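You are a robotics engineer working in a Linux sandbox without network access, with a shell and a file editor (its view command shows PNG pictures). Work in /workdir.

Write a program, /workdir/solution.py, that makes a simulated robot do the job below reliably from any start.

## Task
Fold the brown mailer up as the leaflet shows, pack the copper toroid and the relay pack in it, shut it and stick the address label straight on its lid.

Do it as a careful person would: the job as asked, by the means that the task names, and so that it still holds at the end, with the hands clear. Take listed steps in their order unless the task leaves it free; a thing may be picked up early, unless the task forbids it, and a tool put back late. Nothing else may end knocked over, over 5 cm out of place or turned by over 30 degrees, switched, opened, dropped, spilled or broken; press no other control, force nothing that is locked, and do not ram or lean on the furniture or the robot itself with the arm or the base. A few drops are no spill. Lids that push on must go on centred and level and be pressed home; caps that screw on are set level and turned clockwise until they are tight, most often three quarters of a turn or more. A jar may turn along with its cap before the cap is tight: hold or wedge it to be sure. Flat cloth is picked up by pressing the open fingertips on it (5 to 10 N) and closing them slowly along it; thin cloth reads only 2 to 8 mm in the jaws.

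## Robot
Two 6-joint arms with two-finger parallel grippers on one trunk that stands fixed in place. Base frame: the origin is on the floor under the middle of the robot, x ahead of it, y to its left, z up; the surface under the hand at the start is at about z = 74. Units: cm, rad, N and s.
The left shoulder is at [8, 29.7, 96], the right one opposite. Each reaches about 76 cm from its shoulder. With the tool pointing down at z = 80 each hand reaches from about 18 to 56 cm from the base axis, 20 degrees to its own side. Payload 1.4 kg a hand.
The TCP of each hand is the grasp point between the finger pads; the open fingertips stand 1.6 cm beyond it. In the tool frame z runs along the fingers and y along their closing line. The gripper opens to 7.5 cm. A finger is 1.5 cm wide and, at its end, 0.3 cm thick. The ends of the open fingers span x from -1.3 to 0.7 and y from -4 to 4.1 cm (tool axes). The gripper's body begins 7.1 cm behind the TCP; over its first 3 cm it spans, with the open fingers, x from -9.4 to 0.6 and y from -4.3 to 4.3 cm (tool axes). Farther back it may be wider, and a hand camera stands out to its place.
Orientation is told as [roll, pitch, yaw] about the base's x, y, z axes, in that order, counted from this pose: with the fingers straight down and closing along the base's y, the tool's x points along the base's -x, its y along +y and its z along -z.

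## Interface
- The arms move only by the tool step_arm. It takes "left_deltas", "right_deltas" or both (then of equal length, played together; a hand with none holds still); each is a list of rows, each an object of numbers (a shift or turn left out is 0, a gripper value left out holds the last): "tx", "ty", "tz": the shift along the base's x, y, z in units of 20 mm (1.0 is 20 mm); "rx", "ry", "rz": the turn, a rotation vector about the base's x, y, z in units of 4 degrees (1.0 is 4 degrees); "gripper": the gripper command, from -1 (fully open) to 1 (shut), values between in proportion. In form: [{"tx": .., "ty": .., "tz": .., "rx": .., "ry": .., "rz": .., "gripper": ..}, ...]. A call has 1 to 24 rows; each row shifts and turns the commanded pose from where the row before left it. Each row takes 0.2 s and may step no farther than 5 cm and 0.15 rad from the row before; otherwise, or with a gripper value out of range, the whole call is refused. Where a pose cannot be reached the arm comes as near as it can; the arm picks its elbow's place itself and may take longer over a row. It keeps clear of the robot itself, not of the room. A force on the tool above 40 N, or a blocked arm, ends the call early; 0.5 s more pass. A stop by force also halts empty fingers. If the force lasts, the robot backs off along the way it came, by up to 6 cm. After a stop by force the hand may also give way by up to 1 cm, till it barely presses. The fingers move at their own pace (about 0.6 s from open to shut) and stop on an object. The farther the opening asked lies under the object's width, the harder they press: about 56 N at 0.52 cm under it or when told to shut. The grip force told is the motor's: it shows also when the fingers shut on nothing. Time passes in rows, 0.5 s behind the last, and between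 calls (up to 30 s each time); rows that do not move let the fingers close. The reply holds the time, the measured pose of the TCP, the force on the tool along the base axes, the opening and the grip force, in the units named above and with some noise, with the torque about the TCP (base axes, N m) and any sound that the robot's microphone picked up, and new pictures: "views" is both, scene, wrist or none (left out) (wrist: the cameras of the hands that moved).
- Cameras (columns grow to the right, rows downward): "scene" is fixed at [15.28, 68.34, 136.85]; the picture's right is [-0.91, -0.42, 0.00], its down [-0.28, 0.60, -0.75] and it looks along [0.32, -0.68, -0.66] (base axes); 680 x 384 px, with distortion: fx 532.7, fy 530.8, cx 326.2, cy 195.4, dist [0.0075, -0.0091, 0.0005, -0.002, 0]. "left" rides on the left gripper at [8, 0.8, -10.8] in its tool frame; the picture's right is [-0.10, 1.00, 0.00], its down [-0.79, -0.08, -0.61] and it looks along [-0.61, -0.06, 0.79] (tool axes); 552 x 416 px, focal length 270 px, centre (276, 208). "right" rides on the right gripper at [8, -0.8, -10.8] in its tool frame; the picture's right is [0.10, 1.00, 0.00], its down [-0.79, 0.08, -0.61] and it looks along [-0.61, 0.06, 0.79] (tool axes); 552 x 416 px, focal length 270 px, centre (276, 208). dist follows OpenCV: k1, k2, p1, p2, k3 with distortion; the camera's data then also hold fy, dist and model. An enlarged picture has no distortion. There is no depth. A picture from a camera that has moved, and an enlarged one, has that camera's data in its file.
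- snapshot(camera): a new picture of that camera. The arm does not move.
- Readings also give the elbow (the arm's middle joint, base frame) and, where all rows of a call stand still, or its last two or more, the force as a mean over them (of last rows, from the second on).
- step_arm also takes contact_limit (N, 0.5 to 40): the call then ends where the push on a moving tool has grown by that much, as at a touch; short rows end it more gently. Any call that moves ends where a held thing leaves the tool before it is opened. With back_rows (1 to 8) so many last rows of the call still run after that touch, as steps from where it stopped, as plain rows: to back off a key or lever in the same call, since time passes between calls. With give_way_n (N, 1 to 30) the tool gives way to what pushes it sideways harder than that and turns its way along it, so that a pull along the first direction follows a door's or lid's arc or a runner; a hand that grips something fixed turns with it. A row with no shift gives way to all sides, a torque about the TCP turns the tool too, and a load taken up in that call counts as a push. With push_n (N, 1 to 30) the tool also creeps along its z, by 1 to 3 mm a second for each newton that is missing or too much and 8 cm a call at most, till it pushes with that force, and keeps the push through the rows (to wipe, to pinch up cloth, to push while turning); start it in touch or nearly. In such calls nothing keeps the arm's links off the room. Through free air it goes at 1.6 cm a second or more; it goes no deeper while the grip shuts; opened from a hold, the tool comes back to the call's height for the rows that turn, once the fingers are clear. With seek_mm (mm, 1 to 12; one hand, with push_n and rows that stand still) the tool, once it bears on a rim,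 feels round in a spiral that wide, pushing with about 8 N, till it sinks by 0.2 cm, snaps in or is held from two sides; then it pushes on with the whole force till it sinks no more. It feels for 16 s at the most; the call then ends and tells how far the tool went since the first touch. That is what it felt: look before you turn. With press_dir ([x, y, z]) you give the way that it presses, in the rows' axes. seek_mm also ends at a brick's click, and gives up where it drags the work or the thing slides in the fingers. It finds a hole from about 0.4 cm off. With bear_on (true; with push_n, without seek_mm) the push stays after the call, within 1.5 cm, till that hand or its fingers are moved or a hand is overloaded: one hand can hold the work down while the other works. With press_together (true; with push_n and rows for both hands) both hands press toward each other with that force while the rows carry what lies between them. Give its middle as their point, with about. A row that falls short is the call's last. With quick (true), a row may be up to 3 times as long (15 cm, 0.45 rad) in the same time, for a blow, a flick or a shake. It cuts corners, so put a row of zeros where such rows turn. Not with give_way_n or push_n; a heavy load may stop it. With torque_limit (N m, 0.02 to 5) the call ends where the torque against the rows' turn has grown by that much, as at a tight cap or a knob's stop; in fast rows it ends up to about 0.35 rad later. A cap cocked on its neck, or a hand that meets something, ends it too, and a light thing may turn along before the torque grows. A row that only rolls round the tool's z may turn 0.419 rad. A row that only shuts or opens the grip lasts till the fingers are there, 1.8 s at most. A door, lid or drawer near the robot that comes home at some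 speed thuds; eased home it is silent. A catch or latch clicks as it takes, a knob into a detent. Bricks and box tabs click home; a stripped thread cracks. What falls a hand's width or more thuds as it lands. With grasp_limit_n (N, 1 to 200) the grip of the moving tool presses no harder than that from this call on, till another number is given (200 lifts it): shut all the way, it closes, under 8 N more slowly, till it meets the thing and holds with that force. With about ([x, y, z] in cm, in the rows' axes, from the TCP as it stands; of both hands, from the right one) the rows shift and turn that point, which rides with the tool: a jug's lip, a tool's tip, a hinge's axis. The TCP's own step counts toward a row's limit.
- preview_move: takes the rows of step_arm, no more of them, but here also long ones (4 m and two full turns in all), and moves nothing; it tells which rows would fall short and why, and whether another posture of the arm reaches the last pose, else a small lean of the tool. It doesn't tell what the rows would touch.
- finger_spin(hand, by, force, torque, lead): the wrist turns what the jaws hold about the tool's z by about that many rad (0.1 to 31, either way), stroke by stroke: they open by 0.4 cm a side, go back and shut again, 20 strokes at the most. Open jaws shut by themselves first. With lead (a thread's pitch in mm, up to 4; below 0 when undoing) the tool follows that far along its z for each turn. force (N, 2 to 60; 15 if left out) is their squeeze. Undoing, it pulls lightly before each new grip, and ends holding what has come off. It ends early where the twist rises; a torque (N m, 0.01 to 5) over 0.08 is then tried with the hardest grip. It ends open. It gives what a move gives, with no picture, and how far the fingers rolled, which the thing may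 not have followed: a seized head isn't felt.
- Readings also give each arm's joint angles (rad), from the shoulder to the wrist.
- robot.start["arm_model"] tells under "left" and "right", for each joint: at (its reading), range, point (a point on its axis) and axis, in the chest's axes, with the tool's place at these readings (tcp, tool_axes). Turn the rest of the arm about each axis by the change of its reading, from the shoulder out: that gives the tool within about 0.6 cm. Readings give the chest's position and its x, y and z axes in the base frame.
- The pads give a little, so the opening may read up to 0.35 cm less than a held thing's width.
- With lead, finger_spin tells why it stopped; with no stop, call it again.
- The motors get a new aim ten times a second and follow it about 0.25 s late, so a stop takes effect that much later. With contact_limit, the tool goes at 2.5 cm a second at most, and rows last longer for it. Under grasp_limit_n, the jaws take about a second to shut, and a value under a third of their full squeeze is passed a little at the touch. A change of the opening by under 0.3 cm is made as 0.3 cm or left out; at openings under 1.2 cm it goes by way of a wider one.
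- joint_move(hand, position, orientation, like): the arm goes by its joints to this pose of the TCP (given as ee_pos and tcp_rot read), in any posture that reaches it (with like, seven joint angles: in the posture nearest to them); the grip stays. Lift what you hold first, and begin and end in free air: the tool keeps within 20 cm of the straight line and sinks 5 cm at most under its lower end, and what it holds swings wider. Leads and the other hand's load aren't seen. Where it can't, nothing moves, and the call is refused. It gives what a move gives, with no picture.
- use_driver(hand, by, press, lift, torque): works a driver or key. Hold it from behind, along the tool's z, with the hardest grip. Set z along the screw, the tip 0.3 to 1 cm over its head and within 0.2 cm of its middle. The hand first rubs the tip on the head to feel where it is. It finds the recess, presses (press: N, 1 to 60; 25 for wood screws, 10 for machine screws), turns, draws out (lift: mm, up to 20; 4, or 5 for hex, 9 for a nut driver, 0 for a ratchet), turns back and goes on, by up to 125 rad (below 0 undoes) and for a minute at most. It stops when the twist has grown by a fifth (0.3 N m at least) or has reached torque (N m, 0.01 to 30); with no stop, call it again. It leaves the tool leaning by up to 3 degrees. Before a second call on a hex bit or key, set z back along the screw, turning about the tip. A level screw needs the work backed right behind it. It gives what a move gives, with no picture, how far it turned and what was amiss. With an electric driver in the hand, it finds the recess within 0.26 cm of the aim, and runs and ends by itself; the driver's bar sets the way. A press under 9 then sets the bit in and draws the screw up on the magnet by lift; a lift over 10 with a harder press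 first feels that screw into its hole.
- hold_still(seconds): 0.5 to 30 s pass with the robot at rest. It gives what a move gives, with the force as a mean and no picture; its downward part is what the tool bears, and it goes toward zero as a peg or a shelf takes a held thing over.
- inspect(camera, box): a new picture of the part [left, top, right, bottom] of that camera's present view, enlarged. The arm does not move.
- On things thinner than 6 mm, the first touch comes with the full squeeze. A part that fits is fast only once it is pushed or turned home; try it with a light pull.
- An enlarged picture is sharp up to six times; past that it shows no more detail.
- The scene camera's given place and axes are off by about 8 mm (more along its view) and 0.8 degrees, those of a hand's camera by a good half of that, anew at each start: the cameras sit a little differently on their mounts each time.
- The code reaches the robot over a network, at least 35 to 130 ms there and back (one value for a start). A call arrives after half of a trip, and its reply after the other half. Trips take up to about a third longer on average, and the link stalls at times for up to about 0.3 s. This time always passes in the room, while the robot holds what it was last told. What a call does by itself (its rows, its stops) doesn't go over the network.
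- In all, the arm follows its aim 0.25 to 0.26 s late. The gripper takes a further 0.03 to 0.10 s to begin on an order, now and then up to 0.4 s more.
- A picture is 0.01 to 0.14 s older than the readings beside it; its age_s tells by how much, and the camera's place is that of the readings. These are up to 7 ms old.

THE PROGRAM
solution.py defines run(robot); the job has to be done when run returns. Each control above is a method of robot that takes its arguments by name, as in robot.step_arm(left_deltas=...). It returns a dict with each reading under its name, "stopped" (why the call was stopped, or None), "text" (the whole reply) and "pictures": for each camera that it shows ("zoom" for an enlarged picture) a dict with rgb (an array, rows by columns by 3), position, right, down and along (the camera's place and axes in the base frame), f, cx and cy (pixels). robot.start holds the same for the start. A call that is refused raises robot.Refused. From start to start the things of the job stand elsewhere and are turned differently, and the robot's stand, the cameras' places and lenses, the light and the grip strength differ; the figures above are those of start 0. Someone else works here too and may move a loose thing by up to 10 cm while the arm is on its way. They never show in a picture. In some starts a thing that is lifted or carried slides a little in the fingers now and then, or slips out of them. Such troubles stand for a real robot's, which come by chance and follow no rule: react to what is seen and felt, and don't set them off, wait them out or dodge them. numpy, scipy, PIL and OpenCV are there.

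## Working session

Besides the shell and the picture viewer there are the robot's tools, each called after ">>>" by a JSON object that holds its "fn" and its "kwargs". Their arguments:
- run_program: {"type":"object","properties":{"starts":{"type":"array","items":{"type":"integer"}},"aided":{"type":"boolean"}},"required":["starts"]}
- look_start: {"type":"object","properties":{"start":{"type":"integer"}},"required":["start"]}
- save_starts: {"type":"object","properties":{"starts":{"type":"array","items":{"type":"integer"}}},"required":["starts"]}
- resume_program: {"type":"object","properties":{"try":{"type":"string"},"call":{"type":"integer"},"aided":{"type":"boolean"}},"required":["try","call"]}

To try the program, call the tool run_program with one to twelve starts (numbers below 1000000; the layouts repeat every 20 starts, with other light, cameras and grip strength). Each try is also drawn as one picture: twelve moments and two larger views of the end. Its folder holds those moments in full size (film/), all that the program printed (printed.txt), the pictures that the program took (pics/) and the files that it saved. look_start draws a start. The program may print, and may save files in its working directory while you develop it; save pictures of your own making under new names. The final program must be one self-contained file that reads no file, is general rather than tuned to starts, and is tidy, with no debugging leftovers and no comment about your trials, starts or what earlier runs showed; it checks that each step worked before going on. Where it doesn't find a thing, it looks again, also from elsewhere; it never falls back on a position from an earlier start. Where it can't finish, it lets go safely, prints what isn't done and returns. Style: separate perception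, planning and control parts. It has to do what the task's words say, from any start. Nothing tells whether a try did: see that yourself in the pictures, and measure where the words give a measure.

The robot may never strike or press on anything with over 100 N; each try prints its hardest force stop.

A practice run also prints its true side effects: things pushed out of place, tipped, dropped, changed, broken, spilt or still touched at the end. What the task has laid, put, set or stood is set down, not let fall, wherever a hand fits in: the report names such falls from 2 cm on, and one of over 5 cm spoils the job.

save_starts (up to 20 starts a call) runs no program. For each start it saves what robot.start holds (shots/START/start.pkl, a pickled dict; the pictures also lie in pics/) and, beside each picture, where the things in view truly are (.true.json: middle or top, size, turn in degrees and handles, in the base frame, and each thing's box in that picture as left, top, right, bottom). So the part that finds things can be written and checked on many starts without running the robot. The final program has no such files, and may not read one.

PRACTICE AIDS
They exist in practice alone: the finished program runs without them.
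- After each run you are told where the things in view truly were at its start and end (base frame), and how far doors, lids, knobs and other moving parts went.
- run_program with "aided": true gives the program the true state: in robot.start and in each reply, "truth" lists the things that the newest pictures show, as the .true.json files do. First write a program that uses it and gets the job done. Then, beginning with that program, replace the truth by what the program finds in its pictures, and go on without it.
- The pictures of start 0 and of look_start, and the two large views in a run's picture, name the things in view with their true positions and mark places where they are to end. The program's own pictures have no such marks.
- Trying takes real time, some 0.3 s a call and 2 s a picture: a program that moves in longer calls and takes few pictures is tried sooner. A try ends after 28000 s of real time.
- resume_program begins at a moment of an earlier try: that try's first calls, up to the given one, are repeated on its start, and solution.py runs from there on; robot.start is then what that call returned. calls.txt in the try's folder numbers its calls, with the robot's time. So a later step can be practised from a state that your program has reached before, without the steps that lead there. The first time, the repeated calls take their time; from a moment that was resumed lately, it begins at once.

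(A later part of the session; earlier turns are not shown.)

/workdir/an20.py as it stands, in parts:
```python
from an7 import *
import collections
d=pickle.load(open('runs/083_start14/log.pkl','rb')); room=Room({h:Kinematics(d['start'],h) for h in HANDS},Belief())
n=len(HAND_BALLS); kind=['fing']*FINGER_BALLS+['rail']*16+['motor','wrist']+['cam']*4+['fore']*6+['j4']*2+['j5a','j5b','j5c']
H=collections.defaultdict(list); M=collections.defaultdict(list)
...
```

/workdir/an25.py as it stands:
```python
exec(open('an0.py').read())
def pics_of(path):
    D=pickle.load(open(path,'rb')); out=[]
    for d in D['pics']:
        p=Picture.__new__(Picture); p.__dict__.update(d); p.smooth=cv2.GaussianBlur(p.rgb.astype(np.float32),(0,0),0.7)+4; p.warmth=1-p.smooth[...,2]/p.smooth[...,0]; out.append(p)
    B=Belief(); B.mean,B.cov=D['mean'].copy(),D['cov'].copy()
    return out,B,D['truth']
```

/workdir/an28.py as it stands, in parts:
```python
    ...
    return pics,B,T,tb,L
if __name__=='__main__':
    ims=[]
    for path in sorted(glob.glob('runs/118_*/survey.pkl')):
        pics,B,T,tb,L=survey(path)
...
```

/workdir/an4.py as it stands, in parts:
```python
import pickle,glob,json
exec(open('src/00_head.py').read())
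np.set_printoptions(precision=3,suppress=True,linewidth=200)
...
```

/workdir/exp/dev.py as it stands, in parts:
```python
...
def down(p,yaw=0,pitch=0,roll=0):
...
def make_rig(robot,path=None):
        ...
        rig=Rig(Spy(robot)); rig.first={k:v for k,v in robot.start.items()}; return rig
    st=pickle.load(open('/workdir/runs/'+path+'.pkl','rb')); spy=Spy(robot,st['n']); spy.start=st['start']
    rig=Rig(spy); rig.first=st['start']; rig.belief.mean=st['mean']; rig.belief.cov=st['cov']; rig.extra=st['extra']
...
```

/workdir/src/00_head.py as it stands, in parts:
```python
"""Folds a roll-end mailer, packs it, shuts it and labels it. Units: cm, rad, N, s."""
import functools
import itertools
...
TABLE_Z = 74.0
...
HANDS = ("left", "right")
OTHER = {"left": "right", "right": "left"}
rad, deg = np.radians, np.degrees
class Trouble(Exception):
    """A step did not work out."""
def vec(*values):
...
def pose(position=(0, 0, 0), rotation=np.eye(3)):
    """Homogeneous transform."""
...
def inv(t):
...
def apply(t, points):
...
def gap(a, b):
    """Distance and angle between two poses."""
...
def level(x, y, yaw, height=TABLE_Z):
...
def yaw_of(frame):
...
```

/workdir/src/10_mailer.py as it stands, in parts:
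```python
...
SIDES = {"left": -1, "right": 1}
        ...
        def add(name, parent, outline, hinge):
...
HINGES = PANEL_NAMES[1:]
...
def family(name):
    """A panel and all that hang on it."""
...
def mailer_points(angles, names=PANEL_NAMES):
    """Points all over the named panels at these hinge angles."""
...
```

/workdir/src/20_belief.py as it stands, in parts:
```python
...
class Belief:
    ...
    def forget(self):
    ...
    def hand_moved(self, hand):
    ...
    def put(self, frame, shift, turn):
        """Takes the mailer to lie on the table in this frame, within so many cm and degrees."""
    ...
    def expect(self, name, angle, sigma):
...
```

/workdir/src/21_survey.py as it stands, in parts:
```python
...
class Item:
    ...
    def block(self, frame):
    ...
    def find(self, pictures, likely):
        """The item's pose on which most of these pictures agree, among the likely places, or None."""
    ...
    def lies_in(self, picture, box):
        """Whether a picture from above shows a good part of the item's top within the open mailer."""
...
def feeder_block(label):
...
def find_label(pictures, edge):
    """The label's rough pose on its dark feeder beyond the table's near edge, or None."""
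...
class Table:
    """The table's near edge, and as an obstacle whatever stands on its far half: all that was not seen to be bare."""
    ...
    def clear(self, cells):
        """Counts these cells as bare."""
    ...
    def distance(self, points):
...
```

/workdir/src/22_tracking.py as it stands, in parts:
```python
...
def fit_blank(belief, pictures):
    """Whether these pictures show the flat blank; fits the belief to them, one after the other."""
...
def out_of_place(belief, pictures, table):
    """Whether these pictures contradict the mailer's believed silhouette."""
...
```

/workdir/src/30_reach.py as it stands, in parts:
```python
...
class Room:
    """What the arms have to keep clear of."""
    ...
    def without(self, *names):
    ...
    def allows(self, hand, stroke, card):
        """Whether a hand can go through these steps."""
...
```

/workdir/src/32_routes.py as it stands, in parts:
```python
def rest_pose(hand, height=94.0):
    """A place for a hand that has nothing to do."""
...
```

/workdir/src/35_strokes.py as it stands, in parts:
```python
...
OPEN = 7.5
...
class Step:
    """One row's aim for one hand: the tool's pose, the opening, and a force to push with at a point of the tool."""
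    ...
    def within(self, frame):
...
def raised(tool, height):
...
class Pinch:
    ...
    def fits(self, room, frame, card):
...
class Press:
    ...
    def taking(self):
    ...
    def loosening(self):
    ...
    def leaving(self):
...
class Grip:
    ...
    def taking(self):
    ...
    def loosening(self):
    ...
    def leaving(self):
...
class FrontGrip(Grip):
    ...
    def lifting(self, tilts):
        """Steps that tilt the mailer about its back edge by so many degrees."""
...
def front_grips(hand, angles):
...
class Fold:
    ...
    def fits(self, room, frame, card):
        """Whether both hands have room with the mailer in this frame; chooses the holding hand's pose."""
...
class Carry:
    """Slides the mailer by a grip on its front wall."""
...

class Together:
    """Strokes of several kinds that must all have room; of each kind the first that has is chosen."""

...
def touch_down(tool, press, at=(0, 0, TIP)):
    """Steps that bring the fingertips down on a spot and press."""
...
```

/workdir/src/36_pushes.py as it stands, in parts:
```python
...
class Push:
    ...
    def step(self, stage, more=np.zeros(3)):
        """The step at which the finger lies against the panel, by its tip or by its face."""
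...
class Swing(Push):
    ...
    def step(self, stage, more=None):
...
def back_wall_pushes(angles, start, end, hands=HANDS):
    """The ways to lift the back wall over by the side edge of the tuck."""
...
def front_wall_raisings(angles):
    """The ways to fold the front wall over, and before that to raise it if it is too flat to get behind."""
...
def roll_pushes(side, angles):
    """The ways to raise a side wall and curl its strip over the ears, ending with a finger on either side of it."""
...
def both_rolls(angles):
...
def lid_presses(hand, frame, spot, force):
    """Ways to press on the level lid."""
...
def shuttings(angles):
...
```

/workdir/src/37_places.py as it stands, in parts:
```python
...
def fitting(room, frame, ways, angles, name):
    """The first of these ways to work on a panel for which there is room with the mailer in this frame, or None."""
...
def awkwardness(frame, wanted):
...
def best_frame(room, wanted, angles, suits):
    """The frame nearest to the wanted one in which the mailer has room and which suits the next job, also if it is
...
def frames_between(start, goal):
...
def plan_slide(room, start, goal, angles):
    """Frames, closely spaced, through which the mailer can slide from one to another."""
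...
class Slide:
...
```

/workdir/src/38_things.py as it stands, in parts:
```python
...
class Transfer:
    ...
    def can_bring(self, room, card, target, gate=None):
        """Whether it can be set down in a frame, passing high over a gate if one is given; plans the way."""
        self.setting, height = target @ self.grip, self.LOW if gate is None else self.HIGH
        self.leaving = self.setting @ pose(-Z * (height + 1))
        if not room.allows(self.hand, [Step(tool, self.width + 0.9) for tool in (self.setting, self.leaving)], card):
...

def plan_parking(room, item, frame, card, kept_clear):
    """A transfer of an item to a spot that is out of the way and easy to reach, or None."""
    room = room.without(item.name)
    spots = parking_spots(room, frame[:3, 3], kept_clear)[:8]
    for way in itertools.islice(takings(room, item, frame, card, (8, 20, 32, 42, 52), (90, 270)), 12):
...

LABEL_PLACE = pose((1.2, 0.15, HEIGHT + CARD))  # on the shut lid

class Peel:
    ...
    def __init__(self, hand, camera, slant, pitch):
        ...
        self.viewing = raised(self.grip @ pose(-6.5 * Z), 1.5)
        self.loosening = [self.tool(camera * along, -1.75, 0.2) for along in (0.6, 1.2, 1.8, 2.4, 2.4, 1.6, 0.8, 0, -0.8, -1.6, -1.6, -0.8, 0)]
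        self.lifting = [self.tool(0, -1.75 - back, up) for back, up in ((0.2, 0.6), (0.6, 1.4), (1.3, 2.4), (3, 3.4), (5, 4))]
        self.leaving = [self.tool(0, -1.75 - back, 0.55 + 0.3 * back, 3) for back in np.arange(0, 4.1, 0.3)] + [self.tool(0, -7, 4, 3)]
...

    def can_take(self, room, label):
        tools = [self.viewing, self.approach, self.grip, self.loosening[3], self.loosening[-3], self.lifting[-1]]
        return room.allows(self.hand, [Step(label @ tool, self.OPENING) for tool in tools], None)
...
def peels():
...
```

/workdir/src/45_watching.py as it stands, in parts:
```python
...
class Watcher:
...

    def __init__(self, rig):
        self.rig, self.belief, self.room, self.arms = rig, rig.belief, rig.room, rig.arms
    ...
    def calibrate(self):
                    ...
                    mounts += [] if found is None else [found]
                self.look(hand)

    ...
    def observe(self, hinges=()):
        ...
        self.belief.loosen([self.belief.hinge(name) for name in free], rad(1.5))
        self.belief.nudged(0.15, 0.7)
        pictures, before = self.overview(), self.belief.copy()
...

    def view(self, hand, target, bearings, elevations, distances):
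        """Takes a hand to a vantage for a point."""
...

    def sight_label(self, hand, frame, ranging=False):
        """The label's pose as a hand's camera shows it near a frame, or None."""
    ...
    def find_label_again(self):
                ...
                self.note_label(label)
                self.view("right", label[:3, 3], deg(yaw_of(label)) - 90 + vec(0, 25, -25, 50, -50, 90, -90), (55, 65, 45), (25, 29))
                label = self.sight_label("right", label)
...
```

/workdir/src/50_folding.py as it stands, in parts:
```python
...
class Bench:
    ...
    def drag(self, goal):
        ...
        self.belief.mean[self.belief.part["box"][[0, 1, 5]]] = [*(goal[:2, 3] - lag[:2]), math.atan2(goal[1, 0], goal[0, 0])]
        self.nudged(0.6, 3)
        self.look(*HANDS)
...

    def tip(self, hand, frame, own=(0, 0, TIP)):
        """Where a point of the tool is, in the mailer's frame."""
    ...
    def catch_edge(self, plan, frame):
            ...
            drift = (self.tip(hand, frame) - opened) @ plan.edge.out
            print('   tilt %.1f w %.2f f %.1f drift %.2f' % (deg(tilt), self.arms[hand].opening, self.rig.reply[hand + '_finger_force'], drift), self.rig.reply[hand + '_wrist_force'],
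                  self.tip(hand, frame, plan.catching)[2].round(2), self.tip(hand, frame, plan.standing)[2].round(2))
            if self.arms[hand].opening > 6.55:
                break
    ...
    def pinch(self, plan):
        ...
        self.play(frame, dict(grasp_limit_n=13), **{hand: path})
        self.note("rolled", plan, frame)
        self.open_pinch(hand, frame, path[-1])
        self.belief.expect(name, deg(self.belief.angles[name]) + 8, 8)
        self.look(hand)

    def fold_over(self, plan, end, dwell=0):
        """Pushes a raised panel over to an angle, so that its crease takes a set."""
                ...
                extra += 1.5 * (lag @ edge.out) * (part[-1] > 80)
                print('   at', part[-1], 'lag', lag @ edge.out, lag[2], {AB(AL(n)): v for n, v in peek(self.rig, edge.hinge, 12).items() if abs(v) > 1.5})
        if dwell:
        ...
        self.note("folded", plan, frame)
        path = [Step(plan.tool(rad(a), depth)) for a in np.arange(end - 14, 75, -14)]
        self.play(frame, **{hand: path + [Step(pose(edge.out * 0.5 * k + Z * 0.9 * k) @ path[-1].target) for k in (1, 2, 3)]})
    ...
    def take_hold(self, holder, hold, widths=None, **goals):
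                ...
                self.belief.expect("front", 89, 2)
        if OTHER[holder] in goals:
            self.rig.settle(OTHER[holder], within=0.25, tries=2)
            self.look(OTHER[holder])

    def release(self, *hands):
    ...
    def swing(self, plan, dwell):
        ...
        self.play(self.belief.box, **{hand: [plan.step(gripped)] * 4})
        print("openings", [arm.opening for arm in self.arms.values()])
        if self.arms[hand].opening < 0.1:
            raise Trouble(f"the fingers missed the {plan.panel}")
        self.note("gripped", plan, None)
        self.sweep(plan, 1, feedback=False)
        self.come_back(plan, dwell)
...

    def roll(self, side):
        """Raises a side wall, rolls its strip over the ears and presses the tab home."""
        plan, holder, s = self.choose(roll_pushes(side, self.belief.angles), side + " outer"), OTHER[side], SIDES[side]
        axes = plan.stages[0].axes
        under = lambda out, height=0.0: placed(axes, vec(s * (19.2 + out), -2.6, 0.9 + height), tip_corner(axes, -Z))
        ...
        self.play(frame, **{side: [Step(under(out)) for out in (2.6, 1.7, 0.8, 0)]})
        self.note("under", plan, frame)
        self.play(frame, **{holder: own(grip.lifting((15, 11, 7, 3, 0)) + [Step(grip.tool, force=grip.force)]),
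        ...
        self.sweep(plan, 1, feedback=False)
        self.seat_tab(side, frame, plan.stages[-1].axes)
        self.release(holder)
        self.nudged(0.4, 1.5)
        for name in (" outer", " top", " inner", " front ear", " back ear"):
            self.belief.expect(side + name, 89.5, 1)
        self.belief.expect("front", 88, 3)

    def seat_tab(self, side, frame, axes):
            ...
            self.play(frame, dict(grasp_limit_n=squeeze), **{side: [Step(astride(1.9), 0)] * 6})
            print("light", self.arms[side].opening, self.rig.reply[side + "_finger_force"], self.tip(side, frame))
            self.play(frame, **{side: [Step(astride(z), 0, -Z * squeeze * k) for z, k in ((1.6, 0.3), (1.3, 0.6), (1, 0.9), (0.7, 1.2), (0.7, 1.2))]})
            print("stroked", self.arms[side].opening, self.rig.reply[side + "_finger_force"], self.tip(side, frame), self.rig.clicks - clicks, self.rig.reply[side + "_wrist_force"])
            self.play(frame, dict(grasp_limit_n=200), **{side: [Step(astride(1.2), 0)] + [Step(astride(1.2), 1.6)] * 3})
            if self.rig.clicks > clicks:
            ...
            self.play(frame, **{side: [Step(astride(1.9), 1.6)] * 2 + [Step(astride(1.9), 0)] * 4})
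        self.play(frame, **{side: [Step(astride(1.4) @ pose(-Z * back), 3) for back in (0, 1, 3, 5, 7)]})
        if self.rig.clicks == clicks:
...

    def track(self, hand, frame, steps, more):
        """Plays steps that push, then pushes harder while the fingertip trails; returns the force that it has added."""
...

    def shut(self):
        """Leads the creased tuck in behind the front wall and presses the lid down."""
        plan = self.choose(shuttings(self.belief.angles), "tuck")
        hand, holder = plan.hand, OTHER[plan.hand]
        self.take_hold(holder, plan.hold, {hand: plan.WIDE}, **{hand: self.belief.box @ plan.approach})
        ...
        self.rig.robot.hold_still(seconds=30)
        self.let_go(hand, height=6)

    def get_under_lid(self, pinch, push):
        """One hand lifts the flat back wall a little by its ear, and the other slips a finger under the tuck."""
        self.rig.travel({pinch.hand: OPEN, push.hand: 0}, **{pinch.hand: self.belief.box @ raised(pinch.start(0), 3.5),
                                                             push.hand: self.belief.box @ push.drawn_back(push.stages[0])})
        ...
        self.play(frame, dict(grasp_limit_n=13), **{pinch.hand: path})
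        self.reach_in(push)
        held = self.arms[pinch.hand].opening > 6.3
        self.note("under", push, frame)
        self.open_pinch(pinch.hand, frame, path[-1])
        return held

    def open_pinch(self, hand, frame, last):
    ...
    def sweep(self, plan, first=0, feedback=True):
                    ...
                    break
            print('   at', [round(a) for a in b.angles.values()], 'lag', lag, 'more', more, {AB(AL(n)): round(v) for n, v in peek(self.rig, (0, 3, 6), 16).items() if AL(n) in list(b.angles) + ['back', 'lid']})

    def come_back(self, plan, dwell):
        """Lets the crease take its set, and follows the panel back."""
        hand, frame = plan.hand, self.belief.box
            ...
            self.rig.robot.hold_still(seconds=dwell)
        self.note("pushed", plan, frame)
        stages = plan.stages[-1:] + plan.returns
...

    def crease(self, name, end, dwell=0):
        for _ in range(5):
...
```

```bash
cd /workdir && python3 - <<'E'
from sub import *
f='src/50_folding.py'
between(f,'    def __init__(self, rig):','    def tip(self','''    def __init__(self, rig, watcher):
        self.rig, self.belief, self.room, self.arms = rig, rig.belief, rig.room, rig.arms
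        self.watcher, self.holding = watcher, {}

    def play(self, frame, options=None, **paths):
        self.rig.play({hand: [step.within(frame) for step in path] for hand, path in paths.items()}, **options or {})

    def slide(self, plan):
        """Slides the mailer along a path under the fingertips."""
        hand, tools = plan.hand, [frame @ plan.hold for frame in plan.path]
        self.rig.travel({hand: OPEN}, **{hand: raised(tools[0], 4), OTHER[hand]: rest_pose(OTHER[hand])})
        self.rig.settle(hand, within=0.25, tries=2)
        self.watcher.look(hand)
        self.rig.play({hand: [Step(raised(tools[0], z)) for z in (2.5, 1.2)] + touch_down(tools[0], plan.PRESS)})
        held = inv(self.arms[hand].tool) @ self.belief.box
        pull = lambda a, b: 2.5 * (b[:3, 3] - a[:3, 3]) / max(gap(a, b)[0], 1) - Z * plan.PRESS
        self.rig.play({hand: [Step(b, force=pull(a, b)) for a, b in zip(tools, tools[1:])]})
        end = self.arms[hand].tool @ held
        self.belief.put(level(*end[:2, 3], yaw_of(end)), 0.8, 5)
        self.let_go(hand, height=4)

    def carry(self, plan):
        """Slides the mailer to a new place by its front wall."""
        hand, grip, goal = plan.hand, plan.grip, plan.goal
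        self.take_hold(hand, grip, **{OTHER[hand]: rest_pose(OTHER[hand])})
        self.rig.play({hand: [Step(frame @ grip.tool) for frame in frames_between(self.holding[hand][0], goal)]})
        self.rig.settle(hand, within=0.2, tries=2)
        self.belief.put(goal, 0.6, 3)
        self.holding[hand] = (goal, grip)

''')
sub(f,'self.nudged(','self.belief.nudged(',0)
sub(f,'self.look(','self.watcher.look(',0)
between(f,"            print('   tilt %.1f","            if self.arms[hand].opening > 6.55",'            self.note("catch", hand, tilt=deg(tilt), drift=drift)\n')
sub(f,'''        self.note("rolled", plan, frame)
        self.open_pinch(hand, frame, path[-1])
        self.belief.expect(name, deg(self.belief.angles[name]) + 8, 8)
        self.watcher.look(hand)
''','''        self.note("rolled", hand)
        self.open_pinch(hand, frame, path[-1])
        self.belief.expect(name, deg(self.belief.angles[name]) + 15, 8)
''')
sub(f,'''    def fold_over(self, plan, end, dwell=0):''','''    def fold_over(self, plan, end=143, dwell=8):''')
between(f,"                print('   at', part[-1]","        path = [Step(plan.tool(rad(a), depth)) for a in np.arange(end - 14",'''                self.note("at", hand, angle=part[-1], lag=lag)
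        self.rig.robot.hold_still(seconds=dwell)
''')
sub(f,'''        if OTHER[holder] in goals:
            self.rig.settle(OTHER[holder], within=0.25, tries=2)
            self.watcher.look(OTHER[holder])
''','''        if OTHER[holder] in widths:
            self.rig.settle(OTHER[holder], within=0.25, tries=2)
            self.watcher.look(OTHER[holder])
''')
sub(f,'''        print("openings", [arm.opening for arm in self.arms.values()])
''','''        self.note("gripped", hand)
''')
sub(f,'''        self.note("gripped", plan, None)
''','')
sub(f,'''    def roll(self, side):
        """Raises a side wall, rolls its strip over the ears and presses the tab home."""
        plan, holder, s = self.choose(roll_pushes(side, self.belief.angles), side + " outer"), OTHER[side], SIDES[side]
''','''    def roll(self, plan):
        """Raises a side wall, rolls its strip over the ears and presses the tab home."""
        side, holder, s = plan.hand, OTHER[plan.hand], SIDES[plan.hand]
''')
sub(f,'self.note("under", plan, frame)','self.note("under", side)')
sub(f,'''        self.seat_tab(side, frame, plan.stages[-1].axes)
        self.release(holder)
        self.belief.nudged(0.4, 1.5)
        for name in (" outer", " top", " inner", " front ear", " back ear"):
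            self.belief.expect(side + name, 89.5, 1)
        self.belief.expect("front", 88, 3)
''','''        self.note("curled", side)
        self.belief.nudged(0.4, 1.5)
        self.seat_tab(side, frame, plan.stages[-1].axes)
        for part in ("outer", "top", "inner", "front ear", "back ear"):
            self.belief.expect(f"{side} {part}", 89.5, 1)
            self.watcher.locked.add(f"{side} {part}")
        self.belief.expect("front", 88, 3)
''')
between(f,'            print("light"','            self.play(frame, **{side: [Step(astride(z), 0, -Z','''            self.note("light", side)
            if self.arms[side].opening < 0.6:
                break
''')
between(f,'            print("stroked"','            self.play(frame, dict(grasp_limit_n=200)','''            self.note("stroked", side)
''')
sub(f,'''        self.play(frame, **{side: [Step(astride(1.4) @ pose(-Z * back), 3) for back in (0, 1, 3, 5, 7)]})''','''        self.play(frame, dict(grasp_limit_n=200), **{side: [Step(astride(1.4) @ pose(-Z * back), 3) for back in (0, 0, 1, 3, 5, 7)]})''')
between(f,'    def track(self','    def shut(self','')
sub(f,'''    def shut(self):
        """Leads the creased tuck in behind the front wall and presses the lid down."""
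        plan = self.choose(shuttings(self.belief.angles), "tuck")
''','''    def shut(self, plan):
        """Leads the creased tuck in behind the front wall and presses the lid down."""
''')
for t in ('wedged','leaned','led','pressed'): sub(f,'self.note("%s", plan, frame)'%t,'self.note("%s", hand)'%t)
sub(f,'''        self.let_go(hand, height=6)
''','''        self.let_go(hand, height=6)
        self.belief.nudged(0.5, 2)
        for name in ("lid", "tuck", "left wing", "right wing"):
            self.belief.expect(name, 90, 3)
''')
sub(f,'''    def get_under_lid(self, pinch, push):
        """One hand lifts the flat back wall a little by its ear, and the other slips a finger under the tuck."""''','''    def raise_back_wall(self, push, pinch):
        """One hand lifts the flat back wall a little by its ear; the other slips a finger under the tuck and lifts it over."""''')
sub(f,'''        self.reach_in(push)
        held = self.arms[pinch.hand].opening > 6.3
        self.note("under", push, frame)
        self.open_pinch(pinch.hand, frame, path[-1])
        return held
''','''        self.note("pinched", pinch.hand)
        if self.arms[pinch.hand].opening < 6.3:
            self.open_pinch(pinch.hand, frame, path[-1])
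            raise Trouble("the fingers did not catch the back wall")
        self.reach_in(push)
        self.open_pinch(pinch.hand, frame, path[-1])
        self.belief.expect("back", 4, 4)
        self.take_hold(pinch.hand, push.hold)
        self.sweep(push)
        self.come_back(push, 0)
''')
between(f,"            print('   at', [round(a)","\n    def come_back",'''            self.note("at", hand, angles=np.array(list(b.angles.values())), lag=lag, more=more)
''')
sub(f,'self.note("pushed", plan, frame)','self.note("pushed", hand)')
between(f,'    def crease(self',None,'''    def back_off(self):
        """After trouble: lets go of whatever the hands hold or press on, and draws them back."""
        card = cKDTree(apply(self.belief.box, mailer_points(self.belief.angles)))
        for hand in sorted(HANDS, key=lambda hand: hand in self.holding):
            arm = self.arms[hand]
            try:
                if hand in self.holding:
                    self.release(hand)
                elif card.query(apply(arm.tool, FINGERTIP))[0] < 3 or apply(arm.tool, FINGERTIP)[2] < TABLE_Z + 3:
                    width = min(max(arm.opening + 1.5, 2.5), OPEN)
                    self.rig.play({hand: [Step(arm.tool @ pose(-Z * back), width) for back in (0, 0.3, 1, 2.5, 4, 5.5)]}, grasp_limit_n=200)
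            except Trouble:
                self.rig.reset_command(hand)
        self.belief.nudged(0.8, 4)

    def note(self, *_, **__):
        pass
''')
E
cat > src/55_things.py <<'E'
# ---------------------------------------------------------------- control: the items and the label


class Handling:
    """Moves the items, and brings the label from its feeder to the lid."""

    ITEM_GRIP = 20  # N

    def __init__(self, bench):
        self.bench, self.rig, self.watcher = bench, bench.rig, bench.watcher
        self.belief, self.room, self.arms = bench.belief, bench.room, bench.arms

    def reach_item(self, item, planner):
        """Brings a hand over an item, wherever it is by then; returns the plan for its transfer."""
        for _ in range(4):
            planned = self.watcher.places[item]
            plan = planner(planned)
            if plan is None:
                raise Trouble(f"no room to move the {item.name}")
            self.rig.travel({plan.hand: OPEN}, **{plan.hand: plan.approach, OTHER[plan.hand]: rest_pose(OTHER[plan.hand])})
            self.rig.settle(plan.hand, within=0.25, tries=2)
            if not self.watcher.sight_item(item, plan.hand):
                self.watcher.search_item(item)
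                continue
            frame = min((self.watcher.places[item] @ level(0, 0, turn, 0) for turn in (0, math.pi)), key=lambda f: gap(f, planned)[1])
            if gap(frame, planned)[0] < 1.5 and gap(frame, planned)[1] < rad(12):
                plan.aim(frame)
                return plan
        raise Trouble(f"the {item.name} did not stay where it was seen")

    def holds(self, plan):
        return self.arms[plan.hand].opening > min(plan.width, 4.2) - 1.2

    def transfer(self, item, planner, into_box):
        """Picks an item up and sets it down as a planner tells."""
        plan = self.reach_item(item, planner)
        hand, box, other = plan.hand, self.belief.box, self.room.without(item.name)
        self.rig.go(speed=1.6, **{hand: plan.taking @ pose(-2.8 * Z)})
        self.rig.settle(hand, within=0.12, tries=3)
        self.rig.go(speed=0.8, **{hand: plan.taking})
        self.rig.play({hand: [Step(plan.taking, 0)] * 6}, grasp_limit_n=self.ITEM_GRIP)
        self.bench.note("taken", hand)
        try:
            if abs(self.arms[hand].opening - plan.width) > 0.8:
                raise Trouble(f"the fingers missed the {item.name}")
            self.carry(plan, [raised(plan.taking, 1)] + plan.way)
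            if into_box:
                self.watcher.look(hand)
            setting = self.belief.box @ inv(box) @ plan.setting
            self.carry(plan, [raised(setting, plan.height)] * 2)
            self.rig.settle(hand, within=0.15, tries=2)
            self.carry(plan, [raised(setting, z) for z in np.r_[np.arange(plan.height - 1.2, 1, -1.2), 0.8, 0.4, 0.1, -0.1]])
        except Trouble:
            self.put_down(plan)
            self.watcher.search_item(item)
            raise
        self.bench.note("set down", hand)
        self.let_item_go(plan, setting)
        self.watcher.note_item(item, plan.result)

    def carry(self, plan, tools):
        self.rig.play({plan.hand: [Step(tool) for tool in tools]})
        if not self.holds(plan):
            raise Trouble(f"the {plan.item.name} slipped from the fingers")

    def put_down(self, plan):
        """Ends a transfer early: lowers what the hand still holds until it rests, and lets go."""
        tool = self.arms[plan.hand].goal
        if self.holds(plan):
            lowest = raised(tool, plan.taking[2, 3] - tool[2, 3])
            with contextlib.suppress(Trouble):
                self.rig.play({plan.hand: self.rig.line(tool, lowest, 1)}, contact_limit=12)
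        self.let_item_go(plan, self.arms[plan.hand].goal)

    def let_item_go(self, plan, tool):
        width = min(plan.width + 0.9, OPEN)
        self.rig.play({plan.hand: [Step(tool, width)] * 3 + [Step(tool @ pose(-Z * back), width) for back in np.arange(0.5, plan.height + 2, 1.5)]},
                      grasp_limit_n=200)

    def peel(self, plan):
        """Takes the label off its feeder."""
        hand, arm = plan.hand, self.arms[plan.hand]
        self.rig.travel({hand: plan.OPENING}, **{hand: self.watcher.label @ plan.viewing})
        self.rig.settle(hand, within=0.15, tries=2)
        self.belief.hand_moved(hand)
        label = self.watcher.sight_label(hand, self.watcher.label, ranging=True)
        if label is None or gap(label, self.watcher.label)[0] > 2:
            raise Trouble("the label is not where it was")
        self.bench.note("label", hand, label=np.r_[label[:3, 3], deg(yaw_of(label))])
        self.rig.go(speed=1.2, **{hand: label @ plan.approach})
        self.rig.settle(hand, within=0.08)
        self.rig.go(speed=0.6, **{hand: label @ plan.grip})
        self.rig.settle(hand, within=0.08, tries=3)
        self.bench.play(label, **{hand: [Step(plan.grip, 0)] * 5})
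        self.bench.note("pinched", hand)
        for way in (1, -1, 1):
            self.bench.play(label, **{hand: [Step(tool) for tool in plan.loosening(way)]})
            lag = np.linalg.norm(apply(arm.goal, FINGERTIP) - apply(arm.tool, FINGERTIP))
            self.bench.note("loosened", hand, lag=lag)
            if lag < 0.45:
                break
        self.bench.play(label, **{hand: [Step(tool) for tool in plan.lifting]})
        self.bench.note("lifted", hand)

    def lay(self, plan):
        """Lays the label that a hand holds on the lid, and draws that hand out while the other presses it on."""
        hand, holder, arm = plan.hand, OTHER[plan.hand], self.arms[plan.hand]
        place = lambda: self.belief.box @ LABEL_PLACE
        self.rig.travel(**{hand: place() @ raised(plan.grip, 6), holder: self.watcher.over_lid(holder)})
        self.watcher.look(holder)
        self.rig.go(speed=1.2, **{hand: place() @ raised(plan.grip, 1.6)})
        self.rig.settle(hand, within=0.1)
        seen = self.watcher.sight_label(holder, raised(place(), 1.6))
        if seen is None:
            raise Trouble("the fingers did not get the label")
        frame = pose(-1.6 * Z) @ raised(place(), 1.6) @ inv(seen) @ raised(place(), 1.6)
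        self.bench.note("hovering", hand, off=np.r_[(inv(place()) @ seen)[:3, 3], deg(yaw_of(inv(place()) @ seen))])
        self.rig.go(speed=0.5, **{hand: frame @ raised(plan.grip, 1.6)})
        self.rig.settle(hand, within=0.08)
        self.rig.go(speed=0.3, rest=1, **{hand: frame @ plan.laying})
        self.bench.note("laid", hand)
        self.rig.travel({holder: 0}, **{holder: self.belief.box @ plan.hold.approach})
        self.rig.settle(holder, within=0.15, tries=2)
        self.bench.play(self.belief.box, **{holder: plan.hold.taking()})
        self.bench.holding[holder] = (self.belief.box, plan.hold)
        self.bench.play(frame, **{hand: [Step(plan.laying, 0.5)] + [Step(plan.leaving[0], 1.0)] * 3 + [Step(tool, 1.0) for tool in plan.leaving]})
        self.bench.note("left", hand)
        self.bench.release(holder)
        self.belief.nudged(0.4, 2)

    def smooth(self, label):
        """Presses the label on at its corners and sides."""
        box = self.belief.box
        for hand, side in SIDES.items():
            spots = [apply(inv(box) @ label, vec(side * u, v, 0))[:2] for u, v in ((0.9, -1.9), (3.2, -1.9), (3.2, 1.8), (0.9, 0.6))]
            holds = [next((hold for hold in lid_presses(hand, box, spot, 9)
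                           if self.room.allows(hand, [Step(hold.tool, 0, hold.force).within(box)], None)), None) for spot in spots]
            for index, hold in enumerate(filter(None, holds)):
                self.rig.travel({hand: 0}, **{hand: box @ hold.approach, **({} if index else {OTHER[hand]: rest_pose(OTHER[hand])})})
                self.bench.play(box, **{hand: hold.taking() + hold.leaving()})
E
cat > src/60_job.py <<'E'
# ---------------------------------------------------------------- the job


class Job:
    """Decides from the state of things what is to be done next."""

    MOST_TRIES = 6

    def __init__(self, robot):
        self.rig = Rig(robot)
        self.belief, self.room = self.rig.belief, self.rig.room
        self.watcher = Watcher(self.rig)
        self.bench = Bench(self.rig, self.watcher)
        self.handling = Handling(self.bench)
        self.tries, self.done, self.home = collections.Counter(), set(), BEST_PLACE

    def angle(self, name):
        return deg(self.belief.angles[name])

    def short(self, name, wanted, enough):
        """Whether a panel needs more folding; after some tries a smaller angle will do."""
        return self.angle(name) < (wanted if self.tries[name] < 3 else enough)

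    def next_task(self):
        """The next task's name, what does it, and the hinges that it may move; None when all is done."""
        open_sides = [side for side in ("right", "left") if side + " outer" not in self.watcher.locked]
        if "calibration" not in self.done:
            return "calibration", self.calibrate, []
        if "clearing" not in self.done:
            return "clearing", self.clear_the_way, []
        if len(open_sides) == 2 and self.short("front", 62, 55):
            return "front", self.fold_front, ["front"]
        if len(open_sides) == 2 and ("back" not in self.done or self.angle("back") < 66):
            return "back", self.fold_back, ["back", "lid"]
        for side, end in [(side, "back") for side in open_sides] + [(side, "front") for side in open_sides[::-1]]:
            name = f"{side} {end} ear"
            if self.short(name, 82, 77):
                return name, functools.partial(self.fold_ear, side, end), [end, name]
        if open_sides and self.angle("back") < (81 if self.tries["uprighting"] < 2 else 0):
            return "uprighting", self.upright_back, ["back"]
        for side in open_sides:
            return side + " roll", functools.partial(self.roll, side), family(side + " outer") + ["back"]
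        for item in ITEMS:
            if item.name not in self.done:
                return item.name, functools.partial(self.pack, item), []
        if self.angle("lid") < 40:
            for side in ("right", "left"):
                if self.short(side + " wing", 82, 79):
                    return side + " wing", functools.partial(self.fold_wing, side), ["lid", side + " wing"]
            if self.short("tuck", 50, 42):
                return "tuck", self.fold_tuck, ["lid", "tuck"]
        if self.angle("lid") < 85:
            return "lid", self.shut, ["lid"]
        if "label" not in self.done:
            return "label", self.stick_label, ["lid"]
        return None

    def work(self):
        """Carries out one task after the other, and looks after each what it has achieved."""
        while (task := self.next_task()) is not None:
            name, action, hinges = task
            self.tries[name] += 1
            if self.tries[name] > self.MOST_TRIES + 4 * (name in ("front", "back")):
                raise Trouble(f"{name}: it did not work out in several tries")
            try:
                action()
                self.bench.release(*HANDS)
            except Trouble as trouble:
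                print(f"{name}: {trouble}")
                self.bench.back_off()
            self.watcher.observe(hinges)

    def prepare(self, planner):
        """A planner's plan for the mailer where it lies; first moves it if there is none, or if it lies awkwardly."""
        goal = None
        for moves in range(10):
            box = self.belief.box
            plan, cost = planner(box), awkwardness(box, self.home)
            if plan is not None and (cost < 2.2 or moves > 6):
                return plan
            goal = best_frame(self.room, self.home, self.belief.angles, planner) if goal is None else goal
            if plan is not None and (goal is None or cost < awkwardness(goal, self.home) + 2.2):
                return planner(box)
            if goal is None:
                break
            self.move(goal)
        raise Trouble("there is no room for the hands")

    def stroke(self, ways, name):
        """The first of some ways to work on a panel that there is room for, once the mailer lies well."""
        return self.prepare(lambda frame: fitting(self.room, frame, ways(self.belief.angles), self.belief.angles, name))

    def move(self, goal):
        box, angles = self.belief.box, self.belief.angles
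        if self.angle("front") < 55 or self.angle("lid") > 80:
            self.bench.slide(Slide(self.room, plan_slide(self.room, box, goal, angles), angles))
        else:
            self.bench.carry(plan_carry(self.room, box, goal, angles))
            self.bench.release(*HANDS)
        self.watcher.observe()

    def calibrate(self):
        self.watcher.calibrate()
        self.done.add("calibration")

    def clear_the_way(self):
        """Chooses where the mailer is to be folded, and moves an item that is in the way or hard to reach from there."""
        self.home, covered, in_the_way = plan_layout(self.room, self.belief.box, self.watcher.places)
        if not in_the_way or self.tries["clearing"] > 4:
            return self.done.add("clearing")
        for item in in_the_way:
            planner = functools.partial(plan_parking, self.room, item, kept_clear=covered)
            if planner(self.watcher.places[item]) is not None:
                return self.handling.transfer(item, planner, False)
        self.done.add("clearing")

    def fold_front(self):
        fold, *pinch = self.stroke(front_wall_raisings, "front").chosen
        self.bench.pinch(*pinch) if pinch else self.bench.fold_over(fold)

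    def fold_back(self):
        wall = self.angle("back")
        if wall < 14:
            self.bench.raise_back_wall(*self.stroke(back_wall_raisings, "back").chosen)
        elif wall < 58:
            self.bench.push(self.stroke(lambda angles: back_wall_pushes(angles, wall, 132), "back"))
        else:
            self.bench.push(self.stroke(wall_creases, "back"), 20)
            self.done.add("back")

    def fold_ear(self, side, end):
        if end == "back":
            self.bench.push(self.stroke(functools.partial(back_ear_pushes, side), side + " back ear"), 2)
        else:
            self.bench.swing(self.stroke(functools.partial(front_ear_swings, side), side + " front ear"), 2)

    def upright_back(self):
        self.bench.push(self.stroke(back_wall_uprightings, "back"), 10)

    def roll(self, side):
        self.bench.roll(self.stroke(functools.partial(roll_pushes, side), side + " outer"))

    def pack(self, item):
        planner = lambda place, box: plan_packing(self.room, item, place, box, self.belief.angles)
        if item not in self.watcher.places:
            self.watcher.search_item(item)
        self.prepare(lambda box: planner(self.watcher.places[item], box))
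        self.handling.transfer(item, lambda place: planner(place, self.belief.box), True)
        self.watcher.forget_item(item)
        inside = self.watcher.contents()
        self.done = self.done - {other.name for other in ITEMS} | {other.name for other in inside}

    def fold_wing(self, side):
        self.bench.swing(self.stroke(functools.partial(wing_swings, side), side + " wing"), 25)

    def fold_tuck(self):
        self.bench.swing(self.stroke(tuck_swings, "tuck"), 25)

    def shut(self):
        self.bench.shut(self.stroke(shuttings, "tuck"))

    def stick_label(self):
        self.watcher.find_label_again()
        takers = [peel for peel in peels() if peel.can_take(self.room, self.watcher.label)]
        plan = self.prepare(lambda box: next((peel for peel in takers if peel.can_lay(self.room, box, self.belief.angles)), None))
        self.handling.peel(plan)
        self.handling.lay(plan)
        label = self.watcher.label_on_lid()
        self.done.add("label")
        self.handling.smooth(label)


def run(robot):
    job = Job(robot)
    try:
        job.watcher.survey()
        job.work()
        print("The mailer is folded, packed, shut and labelled.")
    except Trouble as trouble:
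        print(f"Not done: {trouble}")
        job.bench.back_off()
    with contextlib.suppress(Trouble):
        job.rig.travel(**{hand: rest_pose(hand) for hand in HANDS})
E
python3 - <<'E'
import os; os.chdir('/workdir')
from sub import *
sub('src/00_head.py','import functools','import collections\nimport contextlib\nimport functools')
f='src/38_things.py'
sub(f,'''        self.setting, height = target @ self.grip, self.LOW if gate is None else self.HIGH
''','''        self.setting = target @ self.grip
        self.height = height = self.LOW if gate is None else self.HIGH
''')
sub(f,'''def plan_parking(room, item, frame, card, kept_clear):''','''def plan_parking(room, item, frame, kept_clear):''')
sub(f,'''    room = room.without(item.name)
    spots''','''    room, card = room.without(item.name), np.zeros((0, 3))
    spots''')
sub(f,'''LABEL_PLACE = pose''','''def plan_layout(room, box, places):
    """The best frame for folding the flat blank, the points that it covers there and on its way, and the items that
    have to be moved first."""
    bare, flat = room.without(*(item.name for item in places)), dict.fromkeys(HINGES, 0.0)
    walled = {**flat, **{name: rad(88) for name in HINGES if name in ("front", "back") or name.endswith("ear")}}
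    rolled = {**walled, **{name: rad(90) for side in SIDES for name in family(side + " outer")}}
    home = best_frame(bare, BEST_PLACE, walled, lambda frame: fitting(bare, frame, both_rolls(walled), walled, "base"))
    home = BEST_PLACE if home is None else home
    first = best_frame(bare, home, flat, lambda frame: fitting(bare, frame, front_wall_raisings(flat), flat, "front"))
    path = plan_slide(bare, box, home if first is None else first, flat)
    worked, passed = (np.vstack([apply(frame, BLANK[::3]) for frame in frames]) for frames in ([home, path[-1]], path))
    apart = lambda place, points: np.linalg.norm(points - place[:3, 3], axis=1).min()
    return home, np.vstack([worked, passed]), [item for item, place in places.items() if apart(place, worked) < 8
                                               or apart(place, passed) < 5.5 or plan_packing(room, item, place, home, rolled) is None]


LABEL_PLACE = pose''')
between(f,'        self.loosening = [','        self.lifting','''        self.camera, self.laying = camera, self.tool(0, -1.75, 0.2, 3)
''')
sub(f,'''    def can_take(self, room, label):
        tools = [self.viewing, self.approach, self.grip, self.loosening[3], self.loosening[-3], self.lifting[-1]]''','''    def loosening(self, way):
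        """Poses that pull the label sideways until its glue lets go."""
        return [self.tool(way * self.camera * along, -1.75, 0.2) for along in (0.3, 0.6, 0.9, 1.2, 1.5, 1.8, 2.1, 2.4, 2.4)]

    def can_take(self, room, label):
        tools = [self.viewing, self.approach, self.grip, self.loosening(1)[-1], self.loosening(-1)[-1], self.lifting[-1]]''')
f='src/35_strokes.py'
sub(f,'''class Together:''','''def plan_carry(room, start, goal, angles):
    for hand in HANDS:
        for grip in front_grips(hand, angles):
            if Carry(hand, grip, start, goal).fits(room, angles):
                return Carry(hand, grip, start, goal)
    raise Trouble("no room to slide the mailer")


class Together:''')
f='src/45_watching.py'
between(f,'    def view(self','    def sight_label','''    def vantage(self, hand, frame, bearings, elevations, distances):
        """A pose from which a hand sees a frame's origin; the bearings count from its x."""
        card = apply(self.belief.box, mailer_points(self.belief.angles))
        return vantage(self.room, hand, frame[:3, 3], yaw_of(frame) + rad(np.array(bearings)), elevations, distances, card)

    def visit(self, hand, tool):
        self.rig.travel({hand: 0}, **{hand: tool, OTHER[hand]: rest_pose(OTHER[hand])})

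    def over_lid(self, hand):
        return self.vantage(hand, self.belief.box @ LABEL_PLACE, 90 - SIDES[hand] * vec(90, 105, 75, 120), (50, 42, 58), (26, 30))

    def contents(self):
        """The items that are seen to lie in the open mailer."""
        self.visit("left", self.vantage("left", self.belief.box, (-110, -90, -130, -150, 180), (72, 66, 60), (30, 27)))
        picture, = self.pictures("left")
        return [item for item in ITEMS if item.lies_in(picture, self.belief.box)]

    def label_on_lid(self):
        self.visit("left", self.over_lid("left"))
        self.look("left")
        label = self.sight_label("left", self.belief.box @ LABEL_PLACE)
        if label is None:
            raise Trouble("the label is not on the lid")
        return label

''')
sub(f,'''                self.view("right", label[:3, 3], deg(yaw_of(label)) - 90 + vec(0, 25, -25, 50, -50, 90, -90), (55, 65, 45), (25, 29))''','''                self.visit("right", self.vantage("right", label, (-90, -65, -115, -40, -140, 0, 180), (55, 65, 45), (25, 29)))''')
sub(f,'90 - SIDES[hand] * vec(90, 105, 75, 120)','90 - SIDES[hand] * vec(90, 105, 75, 120, 140)')
E
cat > an32.py <<'E'
exec(open('an25.py').read())
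np.set_printoptions(precision=1,suppress=True,linewidth=200)
def world(path):
    pics,B,T=pics_of(path)
    for p in pics:
        if p.source!='scene': p.opening=p.arms[p.source][1]
    hands=[p for p in pics if p.source!='scene']; order=[p for p in pics if p.source=='scene'][-1:]+hands
    B.forget(); assert fit_blank(B,order)
    R=Room(room.kinematics,B); tb=R.things['table']=Table(hands,B.box); L=find_label(hands,tb.edge)
    places={i:i.find(order,lambda p:tb.edge<p[0]<80 and abs(p[1])<55) for i in ITEMS}
    print(path[5:-11],[out_of_place(B,[p],tb) for p in hands])
    R.things['feeder']=feeder_block(L)
    for i,f in places.items(): R.things[i.name]=i.block(f)
    tb.clear(np.min([t.distance(TABLE_GRID) for t in R.without('table').things.values()],0)<3)
    return R,B,places,L
F=lambda f:None if f is None else np.r_[f[:2,3],deg(yaw_of(f))]
if __name__=='__main__':
  for path in sorted(glob.glob('runs/118_*/survey.pkl')):
    R,B,places,L=world(path); t=time.time()
    home,cov,items=plan_layout(R,B.box,places); print('  box',F(B.box),'home',F(home),[(i.name,F(places[i])) for i in items],'%.0fs'%(time.time()-t))
    for i in items:
        t=time.time(); p=plan_parking(R,i,places[i],cov); print('   park',i.name,p and (p.hand,F(p.result)),'%.0fs'%(time.time()-t))
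        if p: places[i]=p.result; R.things[i.name]=i.block(p.result)
    flat=B.angles; t=time.time()
    g=best_frame(R,home,flat,lambda f:fitting(R,f,front_wall_raisings(flat),flat,'front')); print('   front',F(g),'%.0fs'%(time.time()-t))
    box=B.box
    for k in range(6):
        if g is None or gap(box,g)[0]+gap(box,g)[1]<.01: break
        t=time.time(); s=Slide(R,plan_slide(R,box,g,flat),flat); box=s.path[-1]; print('   slide',s.hand,apply(s.hold,FINGERTIP),F(box),'%.0fs'%(time.time()-t))
    print('   peels',[(k) for k,p in enumerate(peels()) if p.can_take(R,L)],F(L))
E
python3 an32.py
```

```text
118_start20 [np.False_, np.False_, np.False_, np.False_, np.False_, np.False_]Traceback (most recent call last):
  File "/workdir/an32.py", line 20, in <module>
    home,cov,items=plan_layout(R,B.box,places); print('  box',F(B.box),'home',F(home),[(i.name,F(places[i])) for i in items],'%.0fs'%(time.time()-t))
                   ~~~~~~~~~~~^^^^^^^^^^^^^^^^
  File "<string>", line 111, in plan_layout
  File "<string>", line 41, in best_frame
  File "<string>", line 111, in <lambda>
  File "<string>", line 8, in fitting
  File "<string>", line 65, in standing_card
  File "<string>", line 80, in mailer_points
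    return _nx.concatenate(arrs, 0, dtype=dtype, casting=casting)
           ~~~~~~~~~~~~~~~^^^^^^^^^^^^^^^^^^^^^^^^^^^^^^^^^^^^^^^
ValueError: need at least one array to concatenate
```

```bash
cd /workdir && sed -i 's/both_rolls(walled), walled, "base")/both_rolls(walled), walled, "left outer")/' src/38_things.py && python3 an32.py
```

```text
118_start20 [np.False_, np.False_, np.False_, np.False_, np.False_, np.False_]
  box [  30.6    9.6 -116.8] home [ 36.  21. -92.] [('relay pack', array([ 48.4,  26.7, 112.6])), ('copper toroid', array([30.2, 29.4,  0. ]))] 43s
   park relay pack ('left', array([ 50.,  46., 180.])) 0s
   park copper toroid ('left', array([26., 46.,  0.])) 0s
   front [  31.5   15.  -127. ] 4s
   slide left [0.  3.5 0.1] [  31.5   15.  -127. ] 0s
   peels [1, 3, 7, 11, 13, 17, 21, 23, 25, 27, 28] [ 40.  -22.5 -56. ]
118_start21 [np.False_, np.False_, np.False_, np.False_, np.False_, np.False_]
  box [ 36.2  -9.2 124.7] home [ 37.5   0.  -92. ] [('relay pack', array([47.1, 29.4, 98.1])), ('copper toroid', array([37.3,  9. ,  0. ]))] 2s
   park relay pack ('left', array([ 38.,  35., 180.])) 0s
   park copper toroid ('left', array([29. , 40.5,  0. ])) 0s
   front [ 37.5   0.  -92. ] 1s
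   slide right [0.  3.5 0.1] [ 37.5   0.  -92. ] 1s
   peels [1, 3, 11, 13, 21, 23, 24, 25, 28] [ 37.5 -47.5 -92. ]
118_start22 [np.False_, np.True_, np.False_, np.False_, np.False_, np.False_]
  box [46.4  7.1 88.9] home [ 37.5   6.  -92. ] [('relay pack', array([ 52.6,  34.3, -13.5])), ('copper toroid', array([29.4, 27.5,  0. ]))] 8s
   park relay pack ('left', array([38. , 40.5,  0. ])) 0s
   park copper toroid ('left', array([26. , 37.8,  0. ])) 0s
   front [ 36.   6. -92.] 1s
   slide left [0.  3.5 0.1] [ 36.   6. -92.] 10s
   peels [] [ 28. -37. -92.]
118_start24 [np.False_, np.False_, np.False_, np.False_, np.False_, np.False_]
  box [ 28.4   1.9 -68.7] home [ 37.5  -3.  -92. ] [('relay pack', array([40.2, 43.1, -4.9])), ('copper toroid', array([41.4, 27. ,  0. ]))] 9s
   park relay pack ('left', array([35. , 37.8,  0. ])) 0s
   park copper toroid ('left', array([44. , 32.2,  0. ])) 0s
   front [  33.    0. -127.] 3s
   slide left [0.  3.5 0.1] [  33.    0. -127.] 7s
   peels [1, 3, 7, 8, 10, 11, 13, 14, 15, 17, 18, 19, 20, 21, 23, 24, 25, 27, 28, 29] [ 46.5 -28.  -68. ]
118_start27 [np.False_, np.False_, np.False_, np.False_, np.False_, np.False_]
  box [ 37.3 -15.   33.1] home [ 37.5   6.  -92. ] [('relay pack', array([42.9, 24. , 22.2])), ('copper toroid', array([32. , 25.6,  0. ]))] 3s
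   park relay pack ('left', array([26., 46.,  0.])) 0s
   park copper toroid ('left', array([47., 46.,  0.])) 0s
   front [ 37.5  15.  -92. ] 1s
   slide left [0.  7.3 0.1] [ 37.5  15.  -92. ] 1s
   peels [4, 7, 8, 10, 14, 17, 18, 20, 21, 22, 23, 24, 26, 27, 28] [  41.5  -36.  -112. ]
118_start29 [np.False_, np.False_, np.False_, np.False_, np.False_, np.False_]
  box [ 26.5  -1.5 -97. ] home [ 37.5   6.  -92. ] [('relay pack', array([36.1, 34.3, 18.2])), ('copper toroid', array([36.6, 23.2,  0. ]))] 3s
   park relay pack ('left', array([35. , 40.5,  0. ])) 0s
   park copper toroid ('left', array([47. , 37.8,  0. ])) 0s
   front [ 36. -15. -92.] 1s
   slide right [0.  3.5 0.1] [ 36. -15. -92.] 0s
   peels [3, 4, 7, 8, 11, 12, 13, 14, 17, 18, 20, 21, 22, 23, 24, 25, 27, 28] [ 42.5 -36.  -96. ]
118_start38 [np.False_, np.False_, np.False_, np.False_, np.False_, np.False_]
  box [ 43.2   4.8 -77.5] home [ 37.5   0.  -92. ] [('relay pack', array([69.5, 26. , 52.6])), ('copper toroid', array([66.4, 42.4,  0. ]))] 2s
   park relay pack None 0s
   park copper toroid ('left', array([36. , 37.8,  0. ])) 0s
   front [ 42.   0. -92.] 1s
   slide left [0.  0.  0.1] [ 42.   0. -92.] 0s
   peels [0, 1, 3, 4, 5, 8, 9, 10, 11, 13, 14, 15, 18, 19, 21, 23, 24, 25, 28, 29] [ 60.  -30.5 -64. ]
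```

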